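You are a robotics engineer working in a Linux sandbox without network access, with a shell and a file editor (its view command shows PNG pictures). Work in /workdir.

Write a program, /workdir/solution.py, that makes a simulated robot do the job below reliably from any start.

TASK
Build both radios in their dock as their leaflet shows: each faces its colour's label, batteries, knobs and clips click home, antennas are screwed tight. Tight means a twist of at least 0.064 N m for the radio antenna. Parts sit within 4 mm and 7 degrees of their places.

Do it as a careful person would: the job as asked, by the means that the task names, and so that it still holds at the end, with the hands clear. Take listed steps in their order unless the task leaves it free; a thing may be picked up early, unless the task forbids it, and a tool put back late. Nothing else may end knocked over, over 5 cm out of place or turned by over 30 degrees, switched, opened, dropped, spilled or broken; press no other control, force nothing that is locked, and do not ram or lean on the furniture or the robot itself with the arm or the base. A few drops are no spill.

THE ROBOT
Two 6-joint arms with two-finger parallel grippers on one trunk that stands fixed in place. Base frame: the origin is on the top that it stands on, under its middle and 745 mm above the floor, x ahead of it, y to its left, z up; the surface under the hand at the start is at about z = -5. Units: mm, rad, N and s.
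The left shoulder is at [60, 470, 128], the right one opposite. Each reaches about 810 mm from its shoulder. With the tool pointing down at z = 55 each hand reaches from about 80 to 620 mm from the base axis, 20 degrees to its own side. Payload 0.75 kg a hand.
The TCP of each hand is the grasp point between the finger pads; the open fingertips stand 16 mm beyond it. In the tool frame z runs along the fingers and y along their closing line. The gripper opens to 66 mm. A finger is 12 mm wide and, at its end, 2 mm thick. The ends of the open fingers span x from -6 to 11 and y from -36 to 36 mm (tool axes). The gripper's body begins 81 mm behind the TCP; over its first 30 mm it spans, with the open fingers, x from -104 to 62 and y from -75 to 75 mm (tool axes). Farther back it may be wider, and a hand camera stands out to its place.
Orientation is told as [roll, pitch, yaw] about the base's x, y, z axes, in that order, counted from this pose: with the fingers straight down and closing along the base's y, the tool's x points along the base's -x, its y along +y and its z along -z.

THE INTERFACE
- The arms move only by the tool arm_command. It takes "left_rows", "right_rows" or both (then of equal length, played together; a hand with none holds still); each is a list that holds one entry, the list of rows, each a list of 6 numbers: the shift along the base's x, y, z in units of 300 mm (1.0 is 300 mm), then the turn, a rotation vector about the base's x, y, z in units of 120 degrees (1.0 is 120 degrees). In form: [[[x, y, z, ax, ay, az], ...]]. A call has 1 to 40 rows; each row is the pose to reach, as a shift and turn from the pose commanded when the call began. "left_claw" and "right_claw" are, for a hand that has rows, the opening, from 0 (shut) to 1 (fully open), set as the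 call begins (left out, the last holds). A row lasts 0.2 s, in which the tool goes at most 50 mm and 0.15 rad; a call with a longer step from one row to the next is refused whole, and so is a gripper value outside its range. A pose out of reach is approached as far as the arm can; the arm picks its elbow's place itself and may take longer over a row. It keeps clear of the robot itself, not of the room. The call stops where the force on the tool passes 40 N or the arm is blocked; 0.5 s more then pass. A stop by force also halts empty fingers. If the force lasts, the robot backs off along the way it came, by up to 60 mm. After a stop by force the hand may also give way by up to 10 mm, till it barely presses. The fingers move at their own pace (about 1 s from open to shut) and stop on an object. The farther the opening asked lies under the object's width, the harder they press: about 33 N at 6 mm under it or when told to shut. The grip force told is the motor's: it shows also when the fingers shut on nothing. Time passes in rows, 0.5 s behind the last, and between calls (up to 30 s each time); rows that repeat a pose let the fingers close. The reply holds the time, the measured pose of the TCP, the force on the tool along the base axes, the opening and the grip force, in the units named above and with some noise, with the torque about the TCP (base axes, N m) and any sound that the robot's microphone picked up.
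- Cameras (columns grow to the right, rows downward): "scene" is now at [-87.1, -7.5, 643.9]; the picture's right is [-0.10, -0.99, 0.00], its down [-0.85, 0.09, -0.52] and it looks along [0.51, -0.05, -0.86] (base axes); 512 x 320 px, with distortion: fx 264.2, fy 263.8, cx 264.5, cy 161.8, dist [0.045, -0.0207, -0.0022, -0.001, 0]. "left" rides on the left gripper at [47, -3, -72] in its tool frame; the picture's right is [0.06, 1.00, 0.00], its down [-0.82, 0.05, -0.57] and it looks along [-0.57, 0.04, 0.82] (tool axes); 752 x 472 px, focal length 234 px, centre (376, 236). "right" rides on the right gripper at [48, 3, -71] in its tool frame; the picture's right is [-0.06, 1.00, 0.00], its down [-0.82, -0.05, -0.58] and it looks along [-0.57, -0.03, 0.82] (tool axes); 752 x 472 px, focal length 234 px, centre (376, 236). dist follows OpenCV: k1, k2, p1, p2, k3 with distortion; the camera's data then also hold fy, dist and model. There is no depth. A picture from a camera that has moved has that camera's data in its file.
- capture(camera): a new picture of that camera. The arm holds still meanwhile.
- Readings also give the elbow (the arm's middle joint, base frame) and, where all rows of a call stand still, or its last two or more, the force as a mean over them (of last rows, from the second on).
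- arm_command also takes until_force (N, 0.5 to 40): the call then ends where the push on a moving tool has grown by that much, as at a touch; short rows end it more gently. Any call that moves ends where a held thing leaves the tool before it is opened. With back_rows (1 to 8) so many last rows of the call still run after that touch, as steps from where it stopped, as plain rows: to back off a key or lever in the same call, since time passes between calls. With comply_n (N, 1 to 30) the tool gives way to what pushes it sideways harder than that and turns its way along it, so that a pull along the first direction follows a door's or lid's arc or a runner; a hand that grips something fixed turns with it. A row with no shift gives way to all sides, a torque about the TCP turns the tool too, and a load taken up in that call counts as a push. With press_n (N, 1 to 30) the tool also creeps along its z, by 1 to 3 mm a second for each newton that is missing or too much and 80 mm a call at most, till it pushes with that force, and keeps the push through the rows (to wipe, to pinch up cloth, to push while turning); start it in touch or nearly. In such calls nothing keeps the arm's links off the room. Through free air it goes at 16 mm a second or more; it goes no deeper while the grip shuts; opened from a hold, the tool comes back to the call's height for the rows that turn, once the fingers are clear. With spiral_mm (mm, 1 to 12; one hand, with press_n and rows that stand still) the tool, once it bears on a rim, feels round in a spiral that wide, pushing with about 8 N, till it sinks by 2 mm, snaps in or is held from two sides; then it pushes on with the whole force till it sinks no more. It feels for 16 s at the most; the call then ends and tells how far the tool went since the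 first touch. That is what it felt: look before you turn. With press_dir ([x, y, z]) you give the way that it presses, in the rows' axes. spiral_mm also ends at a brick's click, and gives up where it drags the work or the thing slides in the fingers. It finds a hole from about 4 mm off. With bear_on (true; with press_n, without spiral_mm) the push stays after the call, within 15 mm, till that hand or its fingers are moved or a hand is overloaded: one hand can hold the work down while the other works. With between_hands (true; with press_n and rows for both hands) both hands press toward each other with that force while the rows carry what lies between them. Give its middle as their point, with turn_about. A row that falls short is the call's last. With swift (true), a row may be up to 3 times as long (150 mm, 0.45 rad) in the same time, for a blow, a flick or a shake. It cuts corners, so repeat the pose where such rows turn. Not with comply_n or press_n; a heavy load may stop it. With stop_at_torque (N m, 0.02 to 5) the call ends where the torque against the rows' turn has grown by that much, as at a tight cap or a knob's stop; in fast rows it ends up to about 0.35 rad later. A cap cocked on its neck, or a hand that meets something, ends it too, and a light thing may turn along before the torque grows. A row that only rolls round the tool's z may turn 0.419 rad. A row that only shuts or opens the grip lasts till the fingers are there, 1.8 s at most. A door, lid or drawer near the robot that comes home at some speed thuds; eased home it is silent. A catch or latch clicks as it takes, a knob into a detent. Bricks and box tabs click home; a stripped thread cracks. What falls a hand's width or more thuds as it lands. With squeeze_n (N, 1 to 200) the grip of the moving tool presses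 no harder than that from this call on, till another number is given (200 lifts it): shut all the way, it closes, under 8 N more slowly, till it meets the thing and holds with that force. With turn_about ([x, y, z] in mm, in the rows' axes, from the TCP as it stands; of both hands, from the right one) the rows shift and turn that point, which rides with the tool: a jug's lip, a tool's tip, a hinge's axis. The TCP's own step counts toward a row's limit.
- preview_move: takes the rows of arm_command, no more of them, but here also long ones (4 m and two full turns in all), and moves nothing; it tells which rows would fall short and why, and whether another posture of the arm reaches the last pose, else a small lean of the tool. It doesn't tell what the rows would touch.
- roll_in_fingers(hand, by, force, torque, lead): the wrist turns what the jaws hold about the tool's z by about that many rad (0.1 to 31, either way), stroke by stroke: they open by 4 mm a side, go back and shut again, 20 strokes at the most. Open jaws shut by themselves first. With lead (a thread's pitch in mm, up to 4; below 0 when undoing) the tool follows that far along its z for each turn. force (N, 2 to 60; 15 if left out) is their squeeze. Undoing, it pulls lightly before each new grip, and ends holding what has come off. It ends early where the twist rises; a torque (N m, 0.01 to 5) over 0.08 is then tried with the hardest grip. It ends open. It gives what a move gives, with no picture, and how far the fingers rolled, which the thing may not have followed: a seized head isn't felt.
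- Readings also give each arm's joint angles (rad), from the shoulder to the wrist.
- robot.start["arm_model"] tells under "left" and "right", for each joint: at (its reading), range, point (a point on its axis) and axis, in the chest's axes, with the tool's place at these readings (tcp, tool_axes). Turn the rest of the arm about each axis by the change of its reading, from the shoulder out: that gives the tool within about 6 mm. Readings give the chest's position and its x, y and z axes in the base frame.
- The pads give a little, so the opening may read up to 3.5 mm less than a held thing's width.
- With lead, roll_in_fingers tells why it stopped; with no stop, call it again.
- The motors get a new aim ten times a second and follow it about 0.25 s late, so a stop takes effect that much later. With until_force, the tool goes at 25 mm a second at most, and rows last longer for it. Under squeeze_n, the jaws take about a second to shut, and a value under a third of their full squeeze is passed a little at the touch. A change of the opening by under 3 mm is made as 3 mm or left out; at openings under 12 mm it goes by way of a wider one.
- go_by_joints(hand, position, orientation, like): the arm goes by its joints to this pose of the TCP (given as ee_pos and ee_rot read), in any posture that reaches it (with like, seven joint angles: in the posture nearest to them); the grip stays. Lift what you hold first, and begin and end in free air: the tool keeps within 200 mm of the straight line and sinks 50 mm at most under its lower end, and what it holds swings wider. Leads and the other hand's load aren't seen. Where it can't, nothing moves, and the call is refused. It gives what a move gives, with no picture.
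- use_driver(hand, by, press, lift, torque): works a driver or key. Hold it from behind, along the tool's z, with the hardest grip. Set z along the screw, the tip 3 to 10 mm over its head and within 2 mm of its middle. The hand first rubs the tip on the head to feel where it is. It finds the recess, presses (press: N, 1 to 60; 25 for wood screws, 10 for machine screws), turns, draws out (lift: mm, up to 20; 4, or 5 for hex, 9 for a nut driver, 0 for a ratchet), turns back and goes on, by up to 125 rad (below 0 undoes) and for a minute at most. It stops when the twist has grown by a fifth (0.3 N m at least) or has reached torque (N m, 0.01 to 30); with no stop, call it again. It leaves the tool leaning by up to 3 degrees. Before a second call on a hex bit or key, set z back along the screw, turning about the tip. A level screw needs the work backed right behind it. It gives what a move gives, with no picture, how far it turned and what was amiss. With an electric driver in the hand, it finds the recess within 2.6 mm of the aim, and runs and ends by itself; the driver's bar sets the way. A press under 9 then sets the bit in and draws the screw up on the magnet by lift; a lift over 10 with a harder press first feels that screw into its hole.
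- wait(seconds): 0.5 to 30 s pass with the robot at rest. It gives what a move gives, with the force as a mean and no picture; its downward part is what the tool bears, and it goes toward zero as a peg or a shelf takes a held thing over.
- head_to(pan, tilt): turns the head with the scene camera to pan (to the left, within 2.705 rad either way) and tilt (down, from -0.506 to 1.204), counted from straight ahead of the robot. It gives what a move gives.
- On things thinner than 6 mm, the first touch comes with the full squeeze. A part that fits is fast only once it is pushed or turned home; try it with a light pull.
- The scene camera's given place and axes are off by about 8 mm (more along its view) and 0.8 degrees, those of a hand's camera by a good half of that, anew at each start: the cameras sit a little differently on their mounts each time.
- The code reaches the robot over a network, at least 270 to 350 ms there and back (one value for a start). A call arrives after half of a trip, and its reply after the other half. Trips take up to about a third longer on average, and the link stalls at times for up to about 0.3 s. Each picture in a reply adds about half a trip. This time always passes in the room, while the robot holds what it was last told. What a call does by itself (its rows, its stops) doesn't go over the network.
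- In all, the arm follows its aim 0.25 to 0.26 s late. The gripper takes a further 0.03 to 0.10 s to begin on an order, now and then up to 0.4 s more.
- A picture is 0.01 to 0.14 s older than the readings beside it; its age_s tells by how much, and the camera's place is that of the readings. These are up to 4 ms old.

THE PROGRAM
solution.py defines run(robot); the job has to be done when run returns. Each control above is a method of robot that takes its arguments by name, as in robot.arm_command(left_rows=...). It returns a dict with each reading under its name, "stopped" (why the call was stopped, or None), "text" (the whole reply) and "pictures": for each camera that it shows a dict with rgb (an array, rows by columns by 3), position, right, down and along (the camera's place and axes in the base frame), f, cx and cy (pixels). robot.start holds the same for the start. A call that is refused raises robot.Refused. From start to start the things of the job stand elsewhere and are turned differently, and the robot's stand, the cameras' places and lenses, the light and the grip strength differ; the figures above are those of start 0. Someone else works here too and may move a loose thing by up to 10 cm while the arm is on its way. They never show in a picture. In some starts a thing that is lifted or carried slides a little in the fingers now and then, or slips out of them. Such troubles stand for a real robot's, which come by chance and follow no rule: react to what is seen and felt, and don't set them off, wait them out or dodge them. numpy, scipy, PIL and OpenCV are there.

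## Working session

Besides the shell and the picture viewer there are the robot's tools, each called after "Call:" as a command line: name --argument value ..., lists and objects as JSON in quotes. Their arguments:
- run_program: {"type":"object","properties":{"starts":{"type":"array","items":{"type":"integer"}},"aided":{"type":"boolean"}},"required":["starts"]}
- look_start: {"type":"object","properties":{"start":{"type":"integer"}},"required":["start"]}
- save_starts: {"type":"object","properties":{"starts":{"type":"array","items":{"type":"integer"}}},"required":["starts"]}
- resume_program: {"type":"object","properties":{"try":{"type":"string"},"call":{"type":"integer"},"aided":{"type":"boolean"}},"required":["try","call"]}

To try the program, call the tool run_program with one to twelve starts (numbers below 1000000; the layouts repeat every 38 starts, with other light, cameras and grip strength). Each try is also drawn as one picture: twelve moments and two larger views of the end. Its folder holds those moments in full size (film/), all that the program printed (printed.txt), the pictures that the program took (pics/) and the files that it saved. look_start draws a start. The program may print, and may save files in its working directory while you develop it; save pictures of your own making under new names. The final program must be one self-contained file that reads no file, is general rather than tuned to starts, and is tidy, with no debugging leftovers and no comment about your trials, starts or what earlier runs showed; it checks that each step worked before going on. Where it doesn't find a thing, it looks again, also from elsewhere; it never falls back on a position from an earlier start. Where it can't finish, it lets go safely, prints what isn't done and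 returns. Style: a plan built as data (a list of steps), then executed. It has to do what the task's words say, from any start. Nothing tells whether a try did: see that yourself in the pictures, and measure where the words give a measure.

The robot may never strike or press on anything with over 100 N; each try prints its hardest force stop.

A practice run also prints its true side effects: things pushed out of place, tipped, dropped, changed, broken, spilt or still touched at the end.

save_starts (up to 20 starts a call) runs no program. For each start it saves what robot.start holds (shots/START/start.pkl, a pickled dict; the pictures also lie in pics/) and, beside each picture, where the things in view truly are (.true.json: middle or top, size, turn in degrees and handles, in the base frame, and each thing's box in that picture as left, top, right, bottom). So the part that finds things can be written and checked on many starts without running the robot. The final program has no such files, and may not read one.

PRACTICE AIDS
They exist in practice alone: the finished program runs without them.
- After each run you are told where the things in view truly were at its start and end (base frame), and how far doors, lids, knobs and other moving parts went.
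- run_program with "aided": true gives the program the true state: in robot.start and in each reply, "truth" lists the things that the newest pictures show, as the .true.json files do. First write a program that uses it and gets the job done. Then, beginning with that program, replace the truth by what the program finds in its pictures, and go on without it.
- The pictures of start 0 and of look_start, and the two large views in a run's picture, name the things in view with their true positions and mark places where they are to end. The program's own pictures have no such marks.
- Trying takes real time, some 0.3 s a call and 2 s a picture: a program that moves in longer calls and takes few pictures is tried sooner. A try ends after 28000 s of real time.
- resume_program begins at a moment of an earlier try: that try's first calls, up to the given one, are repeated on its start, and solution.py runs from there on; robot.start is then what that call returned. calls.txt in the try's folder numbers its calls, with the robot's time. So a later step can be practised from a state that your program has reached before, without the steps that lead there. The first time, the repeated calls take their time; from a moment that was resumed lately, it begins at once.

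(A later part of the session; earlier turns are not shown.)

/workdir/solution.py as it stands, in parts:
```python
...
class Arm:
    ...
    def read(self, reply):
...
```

```bash
cd /workdir && sed -n '/    def identify/,/    def see_fingers/p' src/g_bench.py | grep -v "# DEBUG" | head -190; grep -n "    def " src/g_bench.py | tr -s ' ' | tr '\n' ' '
```

```text
    def identify(self, kind, middles, views):
        """The part that these rough poses of its middle lead to, and how clearly the views show it (0 to 1)."""
        things = self.things()
        guesses = best_first(sharpened(kind, middle, views[:5], things) for middle in middles)
        parts = [part for merit, part in guesses[:3] if merit > .1]
        if not parts:
            return 0, None
        if not kind.round:
            parts += [Part(kind, parts[0].pose, views).flip(axis) for axis in (X, Y, Z)]
        if kind is CLIPS:
            parts += laid_flat(parts[0])
        for part in parts:
            self.refit(part, views, pose(part.middle), doubt(2, 1.5 if kind in KNOBS else 5), 8)
        part = max(parts, key=lambda part: (
            self.has_room(part), (clearness(part, views, things) + self.support(part, views)) @ (1, -.5)))
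        contrast, amount = clearness(part, views, things)
        score = contrast / (amount + part.shape.radius / 2)
        return (score + self.share(part, views)) / 2 - off_grey(part, views) if kind is GREY_KNOBS else score, part

    def missing(self):
        wanted = Counter(self.needed)
        wanted.subtract(part.kind for part in self.loose())
        return [kind for kind, count in wanted.items() if count > 0]

    def loose(self):
        return [part for part in self.parts if part not in self.radios.values()]

    def has_room(self, part):
        points, others = carry(part.pose, part.shape.points), [other for other in self.parts if other is not part]
        depths = [points[:, 2] - ground_under(points)] + [thing.distance(points) for thing in self.things(part, DOCK)]
        return (points[:, 2].min() > TABLE_Z - 3.5 and all(np.mean(depth < -2) < .2 for depth in depths)
                and all(part.distance(other.middle) > 0 < other.distance(part.middle) for other in others)
                and all(length(part.middle - other.middle) > 6 for other in others if other.kind is part.kind))

    def find_by_ink(self, ink, area):
        """Guesses, each a score and a part, at the missing parts of this ink."""
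        clues = [(view, evidence(view, ink, self.things())) for view in self.views]
        for patch in inked_patches(clues, area):
            def worth(clue):
                told = sample(clue[1], clue[0].project(patch + 15 * Z), True, 0) != 0
                return told.mean() / length(clue[0].eye - patch.mean(0)) ** 2

            near, guesses = sorted(clues, key=worth, reverse=True)[:8], [(0, None)]
            for kind in self.missing():
                if kind.ink == ink and 9 * len(patch) > kind.footprint / 3 and guesses[-1][0] < .7:
                    middles = [holder @ pose(kind.shape.middle) for holder in HOLDERS.get(kind, []) * 2
                               if length(patch - holder[:3, 3]).min() < 15]
                    middles += rough_poses(kind, patch, near, 10)
                    guesses.append(self.identify(kind, middles, [view for view, _ in near[:6]]))
            yield best_first(guesses)[0]

    def find_grey(self, area):
        """Guesses at the grey knobs, which hardly differ from the ground."""
        turns = [rot(Z * heading * DEG) @ rot(X * 90 * DEG) for heading in range(0, 180, 20)] + [np.eye(3)]
        for spot in faint_spots(self.views, self.things(), area) + [spot for spot in SLOTS if inside(spot, area)]:
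            near = [view for view in sorted(self.views, key=lambda view: length(view.eye - spot))
                    if view.shows(spot) and in_sight(view.eye, spot, self.things())][:6]
            middles = resting(GREY_KNOB, np.array(turns), spot) @ pose(GREY_KNOB.middle)
            if BOARD_RIM.distance(spot * (1, 1, 0)) < 15:
                middles = [*middles, *[pose(spot * (1, 1, 0) + Z, rot(Z * heading * DEG) @ rot(X * tilt * DEG))
                                       for tilt in (55, 90) for heading in range(0, 360 if tilt < 90 else 180, 30)]]
            yield self.identify(GREY_KNOBS, middles, near)

    def detect(self, area, clear_grey=.55):
        """Looks for the missing parts in the views at hand; clear finds are taken first, as they may hide others."""
        for ink, clear in ((YELLOW, .58), (BLUE, .58), (RED, .58), (DARK, .7), (GREY, clear_grey)):
            while any(kind.ink == ink for kind in self.missing()):
                known, guesses = len(self.parts), self.find_grey(area) if ink == GREY else self.find_by_ink(ink, area)
                for score, part in best_first(guesses):
                    bar = .45 if len(self.parts) == known and ink != GREY else clear
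                    if score > bar and part.kind in self.missing() and self.has_room(part):
                        self.admit(part)
                        part.doubtful = (ink == GREY or score < clear or self.share(part, part.views) < .84
                                         or (part.kind in KNOBS and hole_on_top(part) > -.2))
                if len(self.parts) == known:
                    break
            for view in self.views:
                view.blurred.clear()

    def viewpoints(self, arm, points, lowest):
        """Free postures from which the hand's camera looks down on the points, and how well each shows each point."""
        low, high = points.min(0) - 120, points.max(0) + 120
        lean = rot(DICE.normal(size=(2000, 3)) * (.25, .25, 0))
        tools = pose(DICE.uniform((*low[:2], lowest), (*high[:2], 215), (2000, 3)),
                     lean @ rot(Z * DICE.uniform(-np.pi, np.pi, (2000, 1))) @ DOWN)
        joints = arm.model.joints(tools[lean[:, 2, 2] > .87])
        joints = np.vstack([joints[within_limits(joints)], arm.rest])
        room = arm_room(arm, joints, hand_balls(OPEN), self.obstacles(arm), 35)
        joints = joints[room >= room.max()]
        probe = View(self.robot.start["pictures"][arm.name], arm.mount)
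        probe.blind = probe.cover(fingers_at(np.eye(4), OPEN), 25)
        probe.blind[:30] = probe.blind[:, :60] = probe.blind[:, -60:] = 1
        cameras = arm.model.camera(joints)
        nearness = np.minimum(1, (lowest + 90) / length(points - cameras[:, None, :3, 3]))
        return joints, probe.shows(carry(arm.mount @ inv(cameras), points)) * nearness ** 3

    def tour(self, arm, joints, worth, count):
        """Looks from those of the postures that together show the most."""
        seen, novelty, views = np.zeros(worth.shape[1]), np.ones(len(joints)), []
        self.withdraw(self.other(arm))
        for _ in range(2 * count):
            best = np.argmax(novelty * (worth / (.5 + seen) ** 2).sum(1))
            novelty = np.minimum(novelty, length(joints - joints[best]))
            with suppress(Setback):
                self.travel(arm, joints[best], OPEN)
                views.append(self.look(arm))
                seen += worth[best]
            if len(views) == count:
                return views
        raise Setback("the %s arm finds no place to look from" % arm.name)

    def sweep(self, arm, area, count, lowest=190):
        return self.tour(arm, *self.viewpoints(arm, lattice(*area, 40).reshape(-1, 3), lowest), count)

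    def inspect(self, part):
        """Looks at a doubtful part from close by and from several sides, and makes it out anew."""
        arm, spot, things = self.arms[int(part.middle[0] > 0)], part.middle, self.things(part)
        joints, worth = self.viewpoints(arm, spot[None], 85)
        best = np.argsort(-worth[:, 0])[:120]
        eyes = arm.model.camera(joints[best])[:, :3, 3]
        free = np.array([[in_sight(eye, spot, things)] for eye in eyes])
        facing = unit(eyes - spot) @ part.pose[:3, :3] * (.7, .7, 1.3)
        views = self.tour(arm, joints[best], worth[best] * free * np.maximum(np.c_[facing, -facing], 0) ** 2, 3)
        self.parts.remove(part)
        known = len(self.parts)
        self.views += [view for view in part.views if view not in self.views]
        self.detect(around(spot, part.shape.radius + 15))
        if len(self.parts) == known:
            score, again = self.identify(part.kind, [part.pose @ pose(part.shape.middle)] * 3, views)
            if score > .6 and self.has_room(again):
                self.admit(again)
        for found in self.parts[known:]:
            found.doubtful = False

    def nooks(self, kind):
        """Groups of spots, with their height over the ground, where such a part shows only by its outline."""
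        corner, top = lattice((55, 55, 0), (131, 131, 1), 15).reshape(-1, 3), lattice((-8, -8, 62), (9, 9, 63), 8)
        feet = [carry(arm.base.pose, corner * (1, arm.side, 1)) * (1, 1, 0) for arm in self.arms if kind.ink == DARK]
        posts = [top + (s * 325, -30, 0) for s in SIDES if kind is CLIPS]
        return [spots.reshape(-1, 3) for spots in (*feet, *posts, lattice((-90, -40, 0), (91, 41, 1), 20))]

    def search_nook(self, step, spots):
        """Looks for the step's part on an arm's foot, on a post, or on the dock and in its seat."""
        kind, shape, middle = step.kind, step.kind.shape, spots.mean(0)
        views = self.sweep(self.arms[int(middle[0] + step.side > 0)], around(middle, 61), 6, 130)
        frames = [frame for turn, penalty in turns_of(kind, 30) if not penalty
                  for frame in lifted(resting(shape, turn, spots), middle[2]) if self.has_room(Part(kind, frame))]
        if DOCK.distance(middle) < 1:
            frames += [self.seat(step) @ pose(Z * height) for height in np.linspace(0, step.mouth, 9)]
        found = best_first(sharpened(kind, frame @ pose(shape.middle), views, self.things()) for frame in frames)
        score, part = self.identify(kind, [part.pose @ pose(shape.middle) for _, part in found[:150]], views)
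        if score > .5 and self.has_room(part):
            self.admit(part)

    def get(self, step):
        """A loose part for the step: one on the dock, else the nearest to the focus. Looks for lost ones."""
        searches, nooks = 0, []
        for _ in range(22):
            parts = [part for part in self.loose() if part.kind is step.kind]
            if self.lost_at is not None:
                spot, self.lost_at = self.lost_at, None
                self.sweep(self.arms[int(spot[0] > 0)], around(spot, 121), 5, 150)
                self.detect(around(spot, 230))
                nooks = [spots for spots in self.nooks(step.kind) if length((spots - spot)[:, :2]).min() < 90]
            elif nooks and step.kind in self.missing():
                self.search_nook(step, nooks.pop())
            elif parts:
                part = min(parts, key=lambda part: (ground_under(part.middle) <= 0, length(part.middle - self.focus)))
                if not part.doubtful:
                    return part
                self.inspect(part)
            elif searches < 3:
                searches, self.searches, self.views = searches + 1, self.searches + 1, []
                for arm in self.arms:
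                    self.sweep(arm, around((arm.side * 260, -10), 261), 6 + 2 * searches, 170)
                self.detect(TABLE_AREA, .57 - .03 * searches)
                nooks = self.nooks(step.kind) if searches == 2 else []
        raise Setback("no %s was found" % step.kind.name)

    def see_fingers(self, arm, views):
22: def __init__(self, robot, needed=()): 32: def other(self, arm): 35: def things(self, *apart): 38: def obstacles(self, arm, *apart): 41: def seat(self, step): 44: def admit(self, part): 47: def forget(self, part): 51: def confirm(self, part, view): 71: def is_free(self, part, frame): 75: def travel(self, arm, goal, gap=None): 84: def withdraw(self, arm): 89: def trying(self, tool): 95: def reach(self, arm, tool, gap=None): 100: def find_bearings(self): 118: def look(self, arm): 127: def refit(self, part, views, pivot, spread, reach=12): 138: def merit(frames, slack): 142: def pull(frame, reach): 152: def support(self, part, views): 155: def share(self, part, views): 158: def identify(self, kind, middles, views): 177: def missing(self): 182: def loose(self): 185: def has_room(self, part): 192: def find_by_ink(self, ink, area): 196: def worth(clue): 209: def find_grey(self, area): 221: def detect(self, area, clear_grey=.55): 240: def viewpoints(self, arm, points, lowest): 257: def tour(self, arm, joints, worth, count): 272: def sweep(self, arm, area, count, lowest=190): 275: def inspect(self, part): 295: def nooks(self, kind): 302: def search_nook(self, step, spots): 319: def get(self, step): 344: def see_fingers(self, arm, views): 349: def pull(mount, reach): 359: def survey(self): 
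```

```bash
cd /workdir && cmp solution.py dev/final_055.py.txt && echo same && wc -l solution.py && awk 'length>120' solution.py | wc -l && python -c "import ast;ast.parse(open('solution.py').read());print('parses')" && grep -n "open(\|pickle\|truth\|imwrite\|\.save(" solution.py | head
```

```text
same
2116 solution.py
0
parses
```

```bash
cd /workdir && wc -l src/*.py && cat src/h_planning.py
```

```text
   203 src/a_geometry.py
   136 src/b_shapes.py
   227 src/c_vision.py
   237 src/d_arm.py
   156 src/e_room.py
   270 src/f_finding.py
   367 src/g_bench.py
   176 src/h_planning.py
   259 src/i_skills.py
   117 src/j_job.py
  2148 total


# ---------------------------------------------------------------- choosing grasps

REGRASP_COST = 12.0
SPINS = spin(Z * np.arange(0, 360, 15)[:, None] * DEG)
SPOTS = [(x, y, 0) for x in range(-350, 351, 25) for y in range(-90, 111, 20)]
HOOKS = [pose((s * 325, -30, 7), rot(Z * turn)) @ pose(Y * 2) for s in SIDES for turn in (0, np.pi)]
SKEW_ANGLES = np.array([(x, 0, z) for x in (0, -12, 12, -24, 24) for z in (0, -18, 18)]) * DEG
SKEWS = pose(PINCH, rot(SKEW_ANGLES)) @ pose(-PINCH)
SEAT, PARK, RESCUE, SHOVE = range(4)  # what a move is for
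Move = namedtuple("Move", "cost arm grip start end purpose")


def likenesses(kind, frame):
    """The poses in which a part fills the same room as in this one; the first has a round part's x level."""
    if not kind.round:
        return frame[None]
    axis = frame[:3, 2]
    across = unit(np.cross(Z if abs(axis[2]) < .98 else Y, axis))
    return pose(frame[:3, 3], np.stack([across, np.cross(axis, across), axis], 1)) @ SPINS


def parking_poses(bench, part, count, rests):
    """Free places where a part can be put down, tilted as in one of the rests; the same ones are tried each time."""
    dice, shape, things = np.random.default_rng(count), part.shape, bench.things(part)
    between_arms = [(x, y, z) for x in range(-60, 61, 20) for y, z in ((-88, 0), (-165, TABLE_Z), (-200, TABLE_Z))]
    turns = dice.choice(SPINS[:, :3, :3], 8 * count) @ dice.choice(rests, 8 * count)
    frames = resting(shape, turns, dice.choice(SPOTS + between_arms * 4, 8 * count))
    points = carry(frames, shape.points)
    on_board = BOARD.distance(points * (1, 1, 0) - 5 * Z)
    level = ((on_board < -3).all(1) | (on_board > 10).all(1)) & (ground_under(points) <= 0).all(1)
    return frames[level & (room_for(points + Z * 12, 0, things, 11) >= 11)][:count]


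def access_costs(bench, arm, tools, width, opening, part):
    """For each tool pose, how awkward it is to come open along the fingers and leave shut upward; inf if impossible."""
    costs = np.full(len(tools), np.inf)
    alive = np.flatnonzero(within_limits(arm.model.joints(tools))) if len(tools) else []
    if not len(alive):
        return costs
    tools, things = tools[alive], bench.things(part)
    away = arm.eased(np.array([backed(tools, 20), backed(tools, STAND_OFF), lifted(tools, LIFT)]))
    joints = arm.model.joints(np.array([tools, *away]))
    room = np.where(within_limits(joints).all(0) & (np.abs(joints - joints[0]).max((0, 2)) < .8), 8.0, 0)
    for station, gap in ((0, opening), (0, width), (1, opening), (2, opening), (3, width)):
        free = room > 1
        if free.any():
            room[free] = np.minimum(room[free], arm_room(arm, joints[station, free], hand_balls(gap), things, 8))
    slack = np.maximum(np.minimum(joints - LOWEST, HIGHEST - joints).min((0, 2)), 0)
    awkward = 5 / np.maximum(room - .7, .1) + .15 / (slack + .08) + (1 + tools[:, 2, 2]) * 2 + 1 / joints[0, :, 2] ** 2
    for barred in bench.barred:
        awkward += 20 * np.exp(-length(change(barred, tools) / np.repeat([90, .3], 3)) ** 2)
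    costs[alive] = np.where((room > 1) & (awkward < 40), awkward, np.inf)
    return costs


def hold_costs(bench, part, frames, lean=78):
    """The cost of holding the part at each pose, with each arm, by each grip; the tool leans so far at most."""
    poses, widths, openings, own_costs = (np.array(column) for column in zip(*part.kind.grips))
    tools = frames[:, None] @ poses
    usable = (-tools[..., 2, 2] > np.cos(lean * DEG)) & (np.abs(tools[..., 2, 1]) < (.3 if part.kind.round else .75))
    costs = np.full((len(frames), 2, len(poses)), np.inf)
    for (k, arm), (width, opening) in itertools.product(enumerate(bench.arms), set(zip(widths, openings))):
        chosen = usable & (widths == width) & (openings == opening)
        costs[:, k][chosen] = access_costs(bench, arm, tools[chosen], width, opening, part)
    return costs + own_costs + 4 * np.abs(tools[:, None, :, 2, 1])


def next_grasp(bench, part, step):
    """The first move of the best chain of grasps that ends with the part set straight down into its seat, if any."""
    starts, goals = likenesses(part.kind, part.pose), likenesses(part.kind, bench.seat(step))
    taking, seating = hold_costs(bench, part, starts), 3 * hold_costs(bench, part, goals, 8)
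    if not np.isfinite(taking).any():
        return []
    over_mouth = lifted(goals, step.mouth + 8)[:, None] @ [grip.pose for grip in part.kind.grips]
    stretch = np.stack([LOWEST[2] + .08 - arm.model.joints(over_mouth)[..., 2] for arm in bench.arms], 1).clip(0)
    rests = [rot(X * tilt * DEG) for tilt in part.kind.rests[:1] * 2 + part.kind.rests]
    if abs(part.pose[2, 0]) > .98 and not part.kind.round:
        rests.append(part.pose[:3, :3])
    hooks = [hook for hook in HOOKS if part.kind is CLIPS and bench.is_free(part, hook)]
    for count, most_stretch in ((0, .04), (120, .04), (600, .2)):
        finishing = np.where(stretch < most_stretch, seating + 400 * stretch, np.inf)
        ends, leaving = goals, finishing
        if count:
            stops = np.array([*parking_poses(bench, part, count, rests), *hooks])
            ends, stopping = np.concatenate([goals, stops]), hold_costs(bench, part, stops)
            for _ in range(4):
                onward = (stopping + leaving.min(0)).min((1, 2), keepdims=True)
                leaving = np.concatenate([finishing, stopping + onward + REGRASP_COST])
            leaving[len(goals):] += (length(stops[:, :3, 3] - part.middle) / 80)[:, None, None]
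        totals = taking.min(0) + leaving.min(0)
        if np.isfinite(totals).any():
            a, g = np.unravel_index(totals.argmin(), totals.shape)
            start, end, grip = taking[:, a, g].argmin(), leaving[:, a, g].argmin(), part.kind.grips[g]
            purpose = SEAT if end < len(goals) else PARK
            return [Move(taking[start, a, g], bench.arms[a], grip, starts[start], ends[end], purpose)]
    return []


def cramp(bench, part, frames):
    """How hard it is to take the part at each of these poses."""
    return np.minimum(np.sort(hold_costs(bench, part, frames).reshape(len(frames), -1))[:, :12], 40).mean(1)


def remoteness(spots):
    """A cost for lying far from the open middle of either half of the board."""
    return length(np.abs(spots[..., :2]) - (200, 0)) / 40


def open_places(bench, part, frame):
    """Poses in which the part lies as in this one, but in the open, and what each costs."""
    stops = parking_poses(bench, part, 60, [frame[:3, :3]])
    spots = carry(stops, [part.shape.middle])[:, 0]
    return stops, cramp(bench, part, stops) + length(spots - part.middle) / 80 + remoteness(spots)


def way_out(bench, part, move):
    """Where a part is put down after its move has failed: where it was, unless that is hemmed in or off the board."""
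    if move.purpose != RESCUE and ground_under(carry(move.start, part.shape.points)).min() >= 0:
        return move.start
    stops, costs = open_places(bench, part, move.start)
    costs += access_costs(bench, move.arm, stops @ move.grip.pose, move.grip.width, move.grip.opening, part)
    return stops[costs.argmin()] if np.isfinite(costs).any() else move.start


def rescues(bench, part):
    """Moves that take a hemmed-in part askew and put it down in the open, lying as it does."""
    frames, (stops, onward) = likenesses(part.kind, part.pose), open_places(bench, part, part.pose)
    for arm, (width, opening) in itertools.product(bench.arms, {grip[1:3] for grip in part.kind.grips}):
        poses = np.array([grip.pose for grip in part.kind.grips if grip[1:3] == (width, opening)])
        tools = (frames[:, None, None] @ poses[:, None] @ SKEWS).reshape(-1, 4, 4)
        costs = np.resize(15 * length(SKEW_ANGLES), len(tools)) + width / 8 + 36 / (opening - width)
        usable = (np.abs(tools[:, 2, 1]) < .45) & (tools[:, 2, 2] < -.5)
        tools, costs = tools[usable], costs[usable] + access_costs(bench, arm, tools[usable], width, opening, part)
        if np.isfinite(costs).any():
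            grip = Grip(inv(part.pose) @ tools[costs.argmin()], width + 2.5, opening, 0)
            ending = onward + access_costs(bench, arm, stops @ grip.pose, width, opening, part)
            yield Move(costs.min() + ending.min() / 2, arm, grip, part.pose, stops[ending.argmin()], RESCUE)


def shoves(bench, part):
    """Moves by which the shut fingers can push a hemmed-in part; the freer it comes, the less they cost."""
    things, points = bench.things(part), carry(part.pose, part.shape.points)
    centre, bottom = points.mean(0), points[:, 2].min()
    for heading in range(0, 360, 20):
        ahead, aside, _ = rot(Z * heading * DEG).T
        behind = np.max((centre - points) @ ahead - 3 * np.maximum(np.abs((centre - points) @ aside) - 5, 0))
        tips = centre * (1, 1, 0) + ((behind, bottom) + DICE.uniform((4, 5), (20, 9), (700, 2))) @ [-ahead, Z]
        turns = rot(DICE.normal(size=(700, 3)) * (.45, .45, 0)) @ rot(Z * DICE.uniform(-np.pi, np.pi, (700, 1))) @ DOWN
        tools = (pose(tips, turns) @ pose((-PAD_X, 0, -TIP_Z)))[turns[:, 2, 2] < -.5]
        starting = [access_costs(bench, arm, tools, 0, 0, None) for arm in bench.arms]
        for distance in (33, 58, 90) if np.isfinite(starting).any() else ():
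            way = pose(np.linspace(0, distance, 9)[:, None] * ahead)
            room, end = room_for(carry(way, points + 6 * Z), 0, things, 4), carry(way[-1], centre)
            if room.min() < min(room[0] - 1, 2):
                break
            cost = cramp(bench, part, likenesses(part.kind, way[-2] @ part.pose)[:1])[0] + distance / 20
            cost += 8 * (ground_under(end) < bottom - 5) + remoteness(end)
            for arm, costs in zip(bench.arms, starting):
                best = np.argsort(costs)[:30]
                pushing = sum(access_costs(bench, arm, way[k] @ tools[best], 0, 0, part) for k in (2, 5, 8))
                totals = cost + costs[best] + pushing / 2
                grip = Grip(inv(part.pose) @ tools[best[totals.argmin()]], 0, 0, 0)
                yield Move(totals.min(), arm, grip, part.pose, way[-1] @ part.pose, SHOVE)


def next_move(bench, part, step):
    """An easy grasp if there is one; else the least awkward of a grasp, a rescue and a shove."""
    moves = next_grasp(bench, part, step)
    if not moves or moves[0].cost > 16:
        moves += [move for move in (*rescues(bench, part), *shoves(bench, part)) if move.cost < np.inf]
    if not moves:
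        bench.forget(part)
        raise Setback("there is no way to take the " + part.kind.name)
    return min(moves, key=lambda move: move.cost)
```

```bash
cd /workdir && cat src/g_bench.py
```

```text
# ---------------------------------------------------------------- what the robot knows

TABLE_AREA = (-560, -320, 0), (560, 290, 1)
SLIP = 12  # how far a load may slide out of the fingers on its way
SLOTS = np.array([(s * x, 70, 8.0) for s in SIDES for x in (261, 279)])
HOLDERS = {ANTENNAS: [pose((s * 345, 70, 0)) for s in SIDES]}


def inside(spot, area):
    return all(area[0][k] < spot[k] < area[1][k] for k in (0, 1))


def around(spot, reach):
    return (spot[0] - reach, spot[1] - reach, 0), (spot[0] + reach, spot[1] + reach, 1)


class Bench:
    """The arms, the things on the table and the pictures taken of them."""

    def __init__(self, robot, needed=()):
        self.robot, self.arms = robot, [Arm(robot, side) for side in SIDES]
        self.leaflets = [Thing(LEAFLET, pose((side * 270, 250, TABLE_Z))) for side in SIDES]
        self.scenery, self.parts, self.views = FIXTURES + self.leaflets, [], []
        self.radios, self.needed = {}, list(needed)
        self.focus = self.lost_at = None  # where the part in work was put down; where a part went missing
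        self.overview, self.barred = None, []  # the head's view; tool poses that could not be reached
        self.losses = 0  # how often a part was lost since one was last found where it was expected
        self.searches = 0  # how often the whole table was searched in the step at hand

    def other(self, arm):
        return self.arms[arm.side < 0]

    def things(self, *apart):
        return [thing for thing in self.scenery + self.parts if thing not in apart]

    def obstacles(self, arm, *apart):
        return self.things(arm.load, *apart) + arm_as_things(self.other(arm))

    def seat(self, step):
        return self.radios.get(step.side, DOCK).pose @ pose(step.seat)

    def admit(self, part):
        self.parts.append(part.flip(X) if part.kind in KNOBS and hole_on_top(part) > 0 else part)

    def forget(self, part):
        self.parts.remove(part)
        self.lost_at, self.views, self.losses = part.middle if self.losses % 3 < 2 else None, [], self.losses + 1

    def confirm(self, part, view):
        """Brings a part's pose up to date by a new view; a part that is not there any more is forgotten."""
        for older in (4, 0):
            part.views = [view] + part.views[:older]
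            self.refit(part, part.views, pose(part.middle), doubt((2, 2, .3), (.7, .7, 4)))
            share = self.share(part, [view])
            if share > .7:
                break
        contrast, amount = clearness(part, [view], self.things())
        debug_view(self, view, part, share)  # DEBUG
        trace("  confirm", float(contrast / (amount + .01)), float(amount), float(hole_on_top(part)) if part.kind in KNOBS else "")  # DEBUG
        if part.kind in KNOBS and hole_on_top(part) > .05:
            part.flip(X).doubtful = share < .4
            raise Setback("the %s lies the other way round" % part.kind.name)
        least_share, least_contrast = max(.6 - .2 * self.losses, .3), .27 if part.kind is GREY_KNOBS else .35
        if amount > 8 and (share < least_share or contrast / amount < least_contrast - .03 * min(self.losses, 3)):
            self.forget(part)
            raise Setback("the %s is not where it was" % part.kind.name)
        self.losses = 0

    def is_free(self, part, frame):
        points = carry(frame, part.shape.points)
        return all(other.distance(points).min() > 2 for other in self.parts if other is not part)

    def travel(self, arm, goal, gap=None):
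        balls = hand_balls(max(arm.gap, gap or 0), arm.load and arm.load.shape, arm.grasp)
        if arm.load:
            balls.append(balls[-1] + (0, 0, SLIP, 0))
        way = find_way(arm, goal, balls, self.obstacles(arm))
        if way is None:
            raise Setback("no free way for the %s arm" % arm.name)
        arm.follow(arm.paced(way), gap, dwell=2)

    def withdraw(self, arm):
        if np.abs(arm.joints - arm.rest).max() > .1:
            self.travel(arm, arm.rest)

    @contextmanager
    def trying(self, tool):
        """Bars a tool pose from later plans if what is done with it ends in a setback."""
        self.barred.append(tool)
        yield
        self.barred.pop()

    def reach(self, arm, tool, gap=None):
        self.withdraw(self.other(arm))
        with self.trying(tool):
            self.travel(arm, np.clip(arm.model.joints(arm.eased(tool)), LOWEST - .05, HIGHEST + .05), gap)

    def find_bearings(self):
        for arm in self.arms:
            arm.follow(arm.paced([arm.rest]), OPEN)
        for pan, tilt in ((0, 1), (.35, .9), (-.35, .9), (0, .7), (0, 1.2)):
            picture = self.robot.capture(camera="scene")["pictures"]["scene"]
            self.overview = View(picture, camera_pose(picture))
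            base = find_dock(self.overview)
            if base is not None:
                break
            self.robot.head_to(pan=pan, tilt=tilt)
        else:
            raise Setback("the dock was not found")
        self.scenery.append(Thing(TRUNK, base))
        for arm in self.arms:
            arm.model = Calibration(base @ arm.shoulder, arm.mount)
            arm.base = Thing(ARM_BASE, arm.model.shoulder())
            self.scenery.append(arm.base)

    def look(self, arm):
        view = arm.capture()
        if arm.load:
            arm.load.pose = arm.tool @ inv(arm.grasp)
        if locate_camera(view, arm.model.camera_doubt(arm.joints), self.parts) > .5:
            arm.model.add(arm.joints, view.pose, fixture_pull(view, self.parts, 2))
        self.views.append(view)
        return view

    def refit(self, part, views, pivot, spread, reach=12):
        """Lays a part on the views' edges, so many pixels off at most; its spread is about the pivot pose.

        Returns the share of its outline that fits.
        """
        before, things = part.pose, self.things()
        attached, axes = inv(pivot) @ before, np.kron(np.eye(2), pivot[:3, :3])
        spread, outlines = axes @ spread @ axes.T, [view.outline(part, things) for view in views]
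        ballots = [view.ballot(outline, pivot[:3, 3], reach)
                   for view, outline in zip(views, outlines) if len(outline[0])]

        def merit(frames, slack):
            steps = change(pivot, frames)
            return sum(count(steps, slack) for count in ballots) - .5 * (steps @ np.linalg.inv(spread) * steps).sum(1)

        def pull(frame, reach):
            part.pose = frame @ attached
            return sum(view.pull(view.outline(part, things), frame[:3, 3], reach) for view in views)

        start = hunt(pivot, 2 * spread, merit, (4, 3, 3, 2, 2))
        part.pose = settle(start, pull, (4, 3, 2, 2), spread, pivot) @ attached
        if part.kind.round:
            part.pose = pose(part.pose[:3, 3], rot(swing(before[:3, 2], part.pose[:3, 2])) @ before[:3, :3])
        return self.share(part, views)

    def support(self, part, views):
        return sum(view.support(view.outline(part, self.things())) for view in views)

    def share(self, part, views):
        return share_of(self.support(part, views))

    def identify(self, kind, middles, views):
        """The part that these rough poses of its middle lead to, and how clearly the views show it (0 to 1)."""
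        things = self.things()
        guesses = best_first(sharpened(kind, middle, views[:5], things) for middle in middles)
        parts = [part for merit, part in guesses[:3] if merit > .1]
        if not parts:
            return 0, None
        if not kind.round:
            parts += [Part(kind, parts[0].pose, views).flip(axis) for axis in (X, Y, Z)]
        if kind is CLIPS:
            parts += laid_flat(parts[0])
        for part in parts:
            self.refit(part, views, pose(part.middle), doubt(2, 1.5 if kind in KNOBS else 5), 8)
        part = max(parts, key=lambda part: (
            self.has_room(part), (clearness(part, views, things) + self.support(part, views)) @ (1, -.5)))
        contrast, amount = clearness(part, views, things)
        score = contrast / (amount + part.shape.radius / 2)
        return (score + self.share(part, views)) / 2 - off_grey(part, views) if kind is GREY_KNOBS else score, part

    def missing(self):
        wanted = Counter(self.needed)
        wanted.subtract(part.kind for part in self.loose())
        return [kind for kind, count in wanted.items() if count > 0]

    def loose(self):
        return [part for part in self.parts if part not in self.radios.values()]

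    def has_room(self, part):
        points, others = carry(part.pose, part.shape.points), [other for other in self.parts if other is not part]
        depths = [points[:, 2] - ground_under(points)] + [thing.distance(points) for thing in self.things(part, DOCK)]
        return (points[:, 2].min() > TABLE_Z - 3.5 and all(np.mean(depth < -2) < .2 for depth in depths)
                and all(part.distance(other.middle) > 0 < other.distance(part.middle) for other in others)
                and all(length(part.middle - other.middle) > 6 for other in others if other.kind is part.kind))

    def find_by_ink(self, ink, area):
        """Guesses, each a score and a part, at the missing parts of this ink."""
        clues = [(view, evidence(view, ink, self.things())) for view in self.views]
        for patch in inked_patches(clues, area):
            def worth(clue):
                told = sample(clue[1], clue[0].project(patch + 15 * Z), True, 0) != 0
                return told.mean() / length(clue[0].eye - patch.mean(0)) ** 2

            near, guesses = sorted(clues, key=worth, reverse=True)[:8], [(0, None)]
            for kind in self.missing():
                if kind.ink == ink and 9 * len(patch) > kind.footprint / 3 and guesses[-1][0] < .7:
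                    middles = [holder @ pose(kind.shape.middle) for holder in HOLDERS.get(kind, []) * 2
                               if length(patch - holder[:3, 3]).min() < 15]
                    middles += rough_poses(kind, patch, near, 10)
                    guesses.append(self.identify(kind, middles, [view for view, _ in near[:6]]))
            yield best_first(guesses)[0]

    def find_grey(self, area):
        """Guesses at the grey knobs, which hardly differ from the ground."""
        turns = [rot(Z * heading * DEG) @ rot(X * 90 * DEG) for heading in range(0, 180, 20)] + [np.eye(3)]
        for spot in faint_spots(self.views, self.things(), area) + [spot for spot in SLOTS if inside(spot, area)]:
            near = [view for view in sorted(self.views, key=lambda view: length(view.eye - spot))
                    if view.shows(spot) and in_sight(view.eye, spot, self.things())][:6]
            middles = resting(GREY_KNOB, np.array(turns), spot) @ pose(GREY_KNOB.middle)
            if BOARD_RIM.distance(spot * (1, 1, 0)) < 15:
                middles = [*middles, *[pose(spot * (1, 1, 0) + Z, rot(Z * heading * DEG) @ rot(X * tilt * DEG))
                                       for tilt in (55, 90) for heading in range(0, 360 if tilt < 90 else 180, 30)]]
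            yield self.identify(GREY_KNOBS, middles, near)

    def detect(self, area, clear_grey=.55):
        """Looks for the missing parts in the views at hand; clear finds are taken first, as they may hide others."""
        for ink, clear in ((YELLOW, .58), (BLUE, .58), (RED, .58), (DARK, .7), (GREY, clear_grey)):
            while any(kind.ink == ink for kind in self.missing()):
                known, guesses = len(self.parts), self.find_grey(area) if ink == GREY else self.find_by_ink(ink, area)
                for score, part in best_first(guesses):
                    bar = .45 if len(self.parts) == known and ink != GREY else clear
                    if part:  # DEBUG
                        part.score = score, self.share(part, part.views)  # DEBUG
                        debug_guess(self, part, score > bar and part.kind in self.missing() and self.has_room(part))  # DEBUG
                    if score > bar and part.kind in self.missing() and self.has_room(part):
                        self.admit(part)
                        part.doubtful = (ink == GREY or score < clear or self.share(part, part.views) < .84
                                         or (part.kind in KNOBS and hole_on_top(part) > -.2))
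                if len(self.parts) == known:
                    break
            for view in self.views:
                view.blurred.clear()

    def viewpoints(self, arm, points, lowest):
        """Free postures from which the hand's camera looks down on the points, and how well each shows each point."""
        low, high = points.min(0) - 120, points.max(0) + 120
        lean = rot(DICE.normal(size=(2000, 3)) * (.25, .25, 0))
        tools = pose(DICE.uniform((*low[:2], lowest), (*high[:2], 215), (2000, 3)),
                     lean @ rot(Z * DICE.uniform(-np.pi, np.pi, (2000, 1))) @ DOWN)
        joints = arm.model.joints(tools[lean[:, 2, 2] > .87])
        joints = np.vstack([joints[within_limits(joints)], arm.rest])
        room = arm_room(arm, joints, hand_balls(OPEN), self.obstacles(arm), 35)
        joints = joints[room >= room.max()]
        probe = View(self.robot.start["pictures"][arm.name], arm.mount)
        probe.blind = probe.cover(fingers_at(np.eye(4), OPEN), 25)
        probe.blind[:30] = probe.blind[:, :60] = probe.blind[:, -60:] = 1
        cameras = arm.model.camera(joints)
        nearness = np.minimum(1, (lowest + 90) / length(points - cameras[:, None, :3, 3]))
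        return joints, probe.shows(carry(arm.mount @ inv(cameras), points)) * nearness ** 3

    def tour(self, arm, joints, worth, count):
        """Looks from those of the postures that together show the most."""
        seen, novelty, views = np.zeros(worth.shape[1]), np.ones(len(joints)), []
        self.withdraw(self.other(arm))
        for _ in range(2 * count):
            best = np.argmax(novelty * (worth / (.5 + seen) ** 2).sum(1))
            novelty = np.minimum(novelty, length(joints - joints[best]))
            with suppress(Setback):
                self.travel(arm, joints[best], OPEN)
                views.append(self.look(arm))
                seen += worth[best]
            if len(views) == count:
                return views
        raise Setback("the %s arm finds no place to look from" % arm.name)

    def sweep(self, arm, area, count, lowest=190):
        return self.tour(arm, *self.viewpoints(arm, lattice(*area, 40).reshape(-1, 3), lowest), count)

    def inspect(self, part):
        """Looks at a doubtful part from close by and from several sides, and makes it out anew."""
        arm, spot, things = self.arms[int(part.middle[0] > 0)], part.middle, self.things(part)
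        joints, worth = self.viewpoints(arm, spot[None], 85)
        best = np.argsort(-worth[:, 0])[:120]
        eyes = arm.model.camera(joints[best])[:, :3, 3]
        free = np.array([[in_sight(eye, spot, things)] for eye in eyes])
        facing = unit(eyes - spot) @ part.pose[:3, :3] * (.7, .7, 1.3)
        views = self.tour(arm, joints[best], worth[best] * free * np.maximum(np.c_[facing, -facing], 0) ** 2, 3)
        self.parts.remove(part)
        known = len(self.parts)
        self.views += [view for view in part.views if view not in self.views]
        self.detect(around(spot, part.shape.radius + 15))
        if len(self.parts) == known:
            score, again = self.identify(part.kind, [part.pose @ pose(part.shape.middle)] * 3, views)
            if score > .6 and self.has_room(again):
                self.admit(again)
        for found in self.parts[known:]:
            found.doubtful = False

    def nooks(self, kind):
        """Groups of spots, with their height over the ground, where such a part shows only by its outline."""
        corner, top = lattice((55, 55, 0), (131, 131, 1), 15).reshape(-1, 3), lattice((-8, -8, 62), (9, 9, 63), 8)
        feet = [carry(arm.base.pose, corner * (1, arm.side, 1)) * (1, 1, 0) for arm in self.arms if kind.ink == DARK]
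        posts = [top + (s * 325, -30, 0) for s in SIDES if kind is CLIPS]
        return [spots.reshape(-1, 3) for spots in (*feet, *posts, lattice((-90, -40, 0), (91, 41, 1), 20))]

    def search_nook(self, step, spots):
        """Looks for the step's part on an arm's foot, on a post, or on the dock and in its seat."""
        kind, shape, middle = step.kind, step.kind.shape, spots.mean(0)
        views = self.sweep(self.arms[int(middle[0] + step.side > 0)], around(middle, 61), 6, 130)
        frames = [frame for turn, penalty in turns_of(kind, 30) if not penalty
                  for frame in lifted(resting(shape, turn, spots), middle[2]) if self.has_room(Part(kind, frame))]
        if DOCK.distance(middle) < 1:
            frames += [self.seat(step) @ pose(Z * height) for height in np.linspace(0, step.mouth, 9)]
        found = best_first(sharpened(kind, frame @ pose(shape.middle), views, self.things()) for frame in frames)
        score, part = self.identify(kind, [part.pose @ pose(shape.middle) for _, part in found[:150]], views)
        if part:  # DEBUG
            part.score = score, self.share(part, part.views)  # DEBUG
            trace("  in nook", middle, len(frames), float(score))  # DEBUG
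            debug_guess(self, part, score > .5 and self.has_room(part))  # DEBUG
        if score > .5 and self.has_room(part):
            self.admit(part)

    def get(self, step):
        """A loose part for the step: one on the dock, else the nearest to the focus. Looks for lost ones."""
        searches, nooks = 0, []
        for _ in range(22):
            parts = [part for part in self.loose() if part.kind is step.kind]
            if self.lost_at is not None:
                spot, self.lost_at = self.lost_at, None
                self.sweep(self.arms[int(spot[0] > 0)], around(spot, 121), 5, 150)
                self.detect(around(spot, 230))
                nooks = [spots for spots in self.nooks(step.kind) if length((spots - spot)[:, :2]).min() < 90]
            elif nooks and step.kind in self.missing():
                self.search_nook(step, nooks.pop())
            elif parts:
                part = min(parts, key=lambda part: (ground_under(part.middle) <= 0, length(part.middle - self.focus)))
                if not part.doubtful:
                    return part
                self.inspect(part)
            elif searches < 3:
                searches, self.searches, self.views = searches + 1, self.searches + 1, []
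                for arm in self.arms:
                    self.sweep(arm, around((arm.side * 260, -10), 261), 6 + 2 * searches, 170)
                self.detect(TABLE_AREA, .57 - .03 * searches)
                nooks = self.nooks(step.kind) if searches == 2 else []
        raise Setback("no %s was found" % step.kind.name)

    def see_fingers(self, arm, views):
        """Calibrates the camera's mount by the fingers, which stand out in the mean of the views."""
        view = View(self.robot.start["pictures"][arm.name], arm.model.mount())
        view.rgb, fingers = np.mean([v.rgb for v in views], 0).astype(np.uint8), fingers_at(np.eye(4), OPEN)

        def pull(mount, reach):
            view.pose = mount
            return view.pull(view.outlines(fingers), view.eye, reach) * np.r_[np.ones(6), -1]

        mount = settle(view.pose, pull, (14, 10, 7, 5, 3, 2, 2), arm.model.spread[12:, 12:] + doubt(.5, .2))
        arm.model.add_fingers(mount, pull(mount, 2))
        blind = view.cover(fingers, 4)
        for view in views:
            view.blind = blind

    def survey(self):
        for arm in self.arms:
            views = self.sweep(arm, around((0, 0), 61), 3) + self.sweep(arm, around((arm.side * 240, -10), 221), 7)
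            self.see_fingers(arm, views)
            arm.base.pose = arm.model.shoulder()
            place_base(arm.base, views)
        for leaflet in self.leaflets:
            place_leaflet(leaflet, [self.overview, *self.views])
        self.detect(TABLE_AREA)
```

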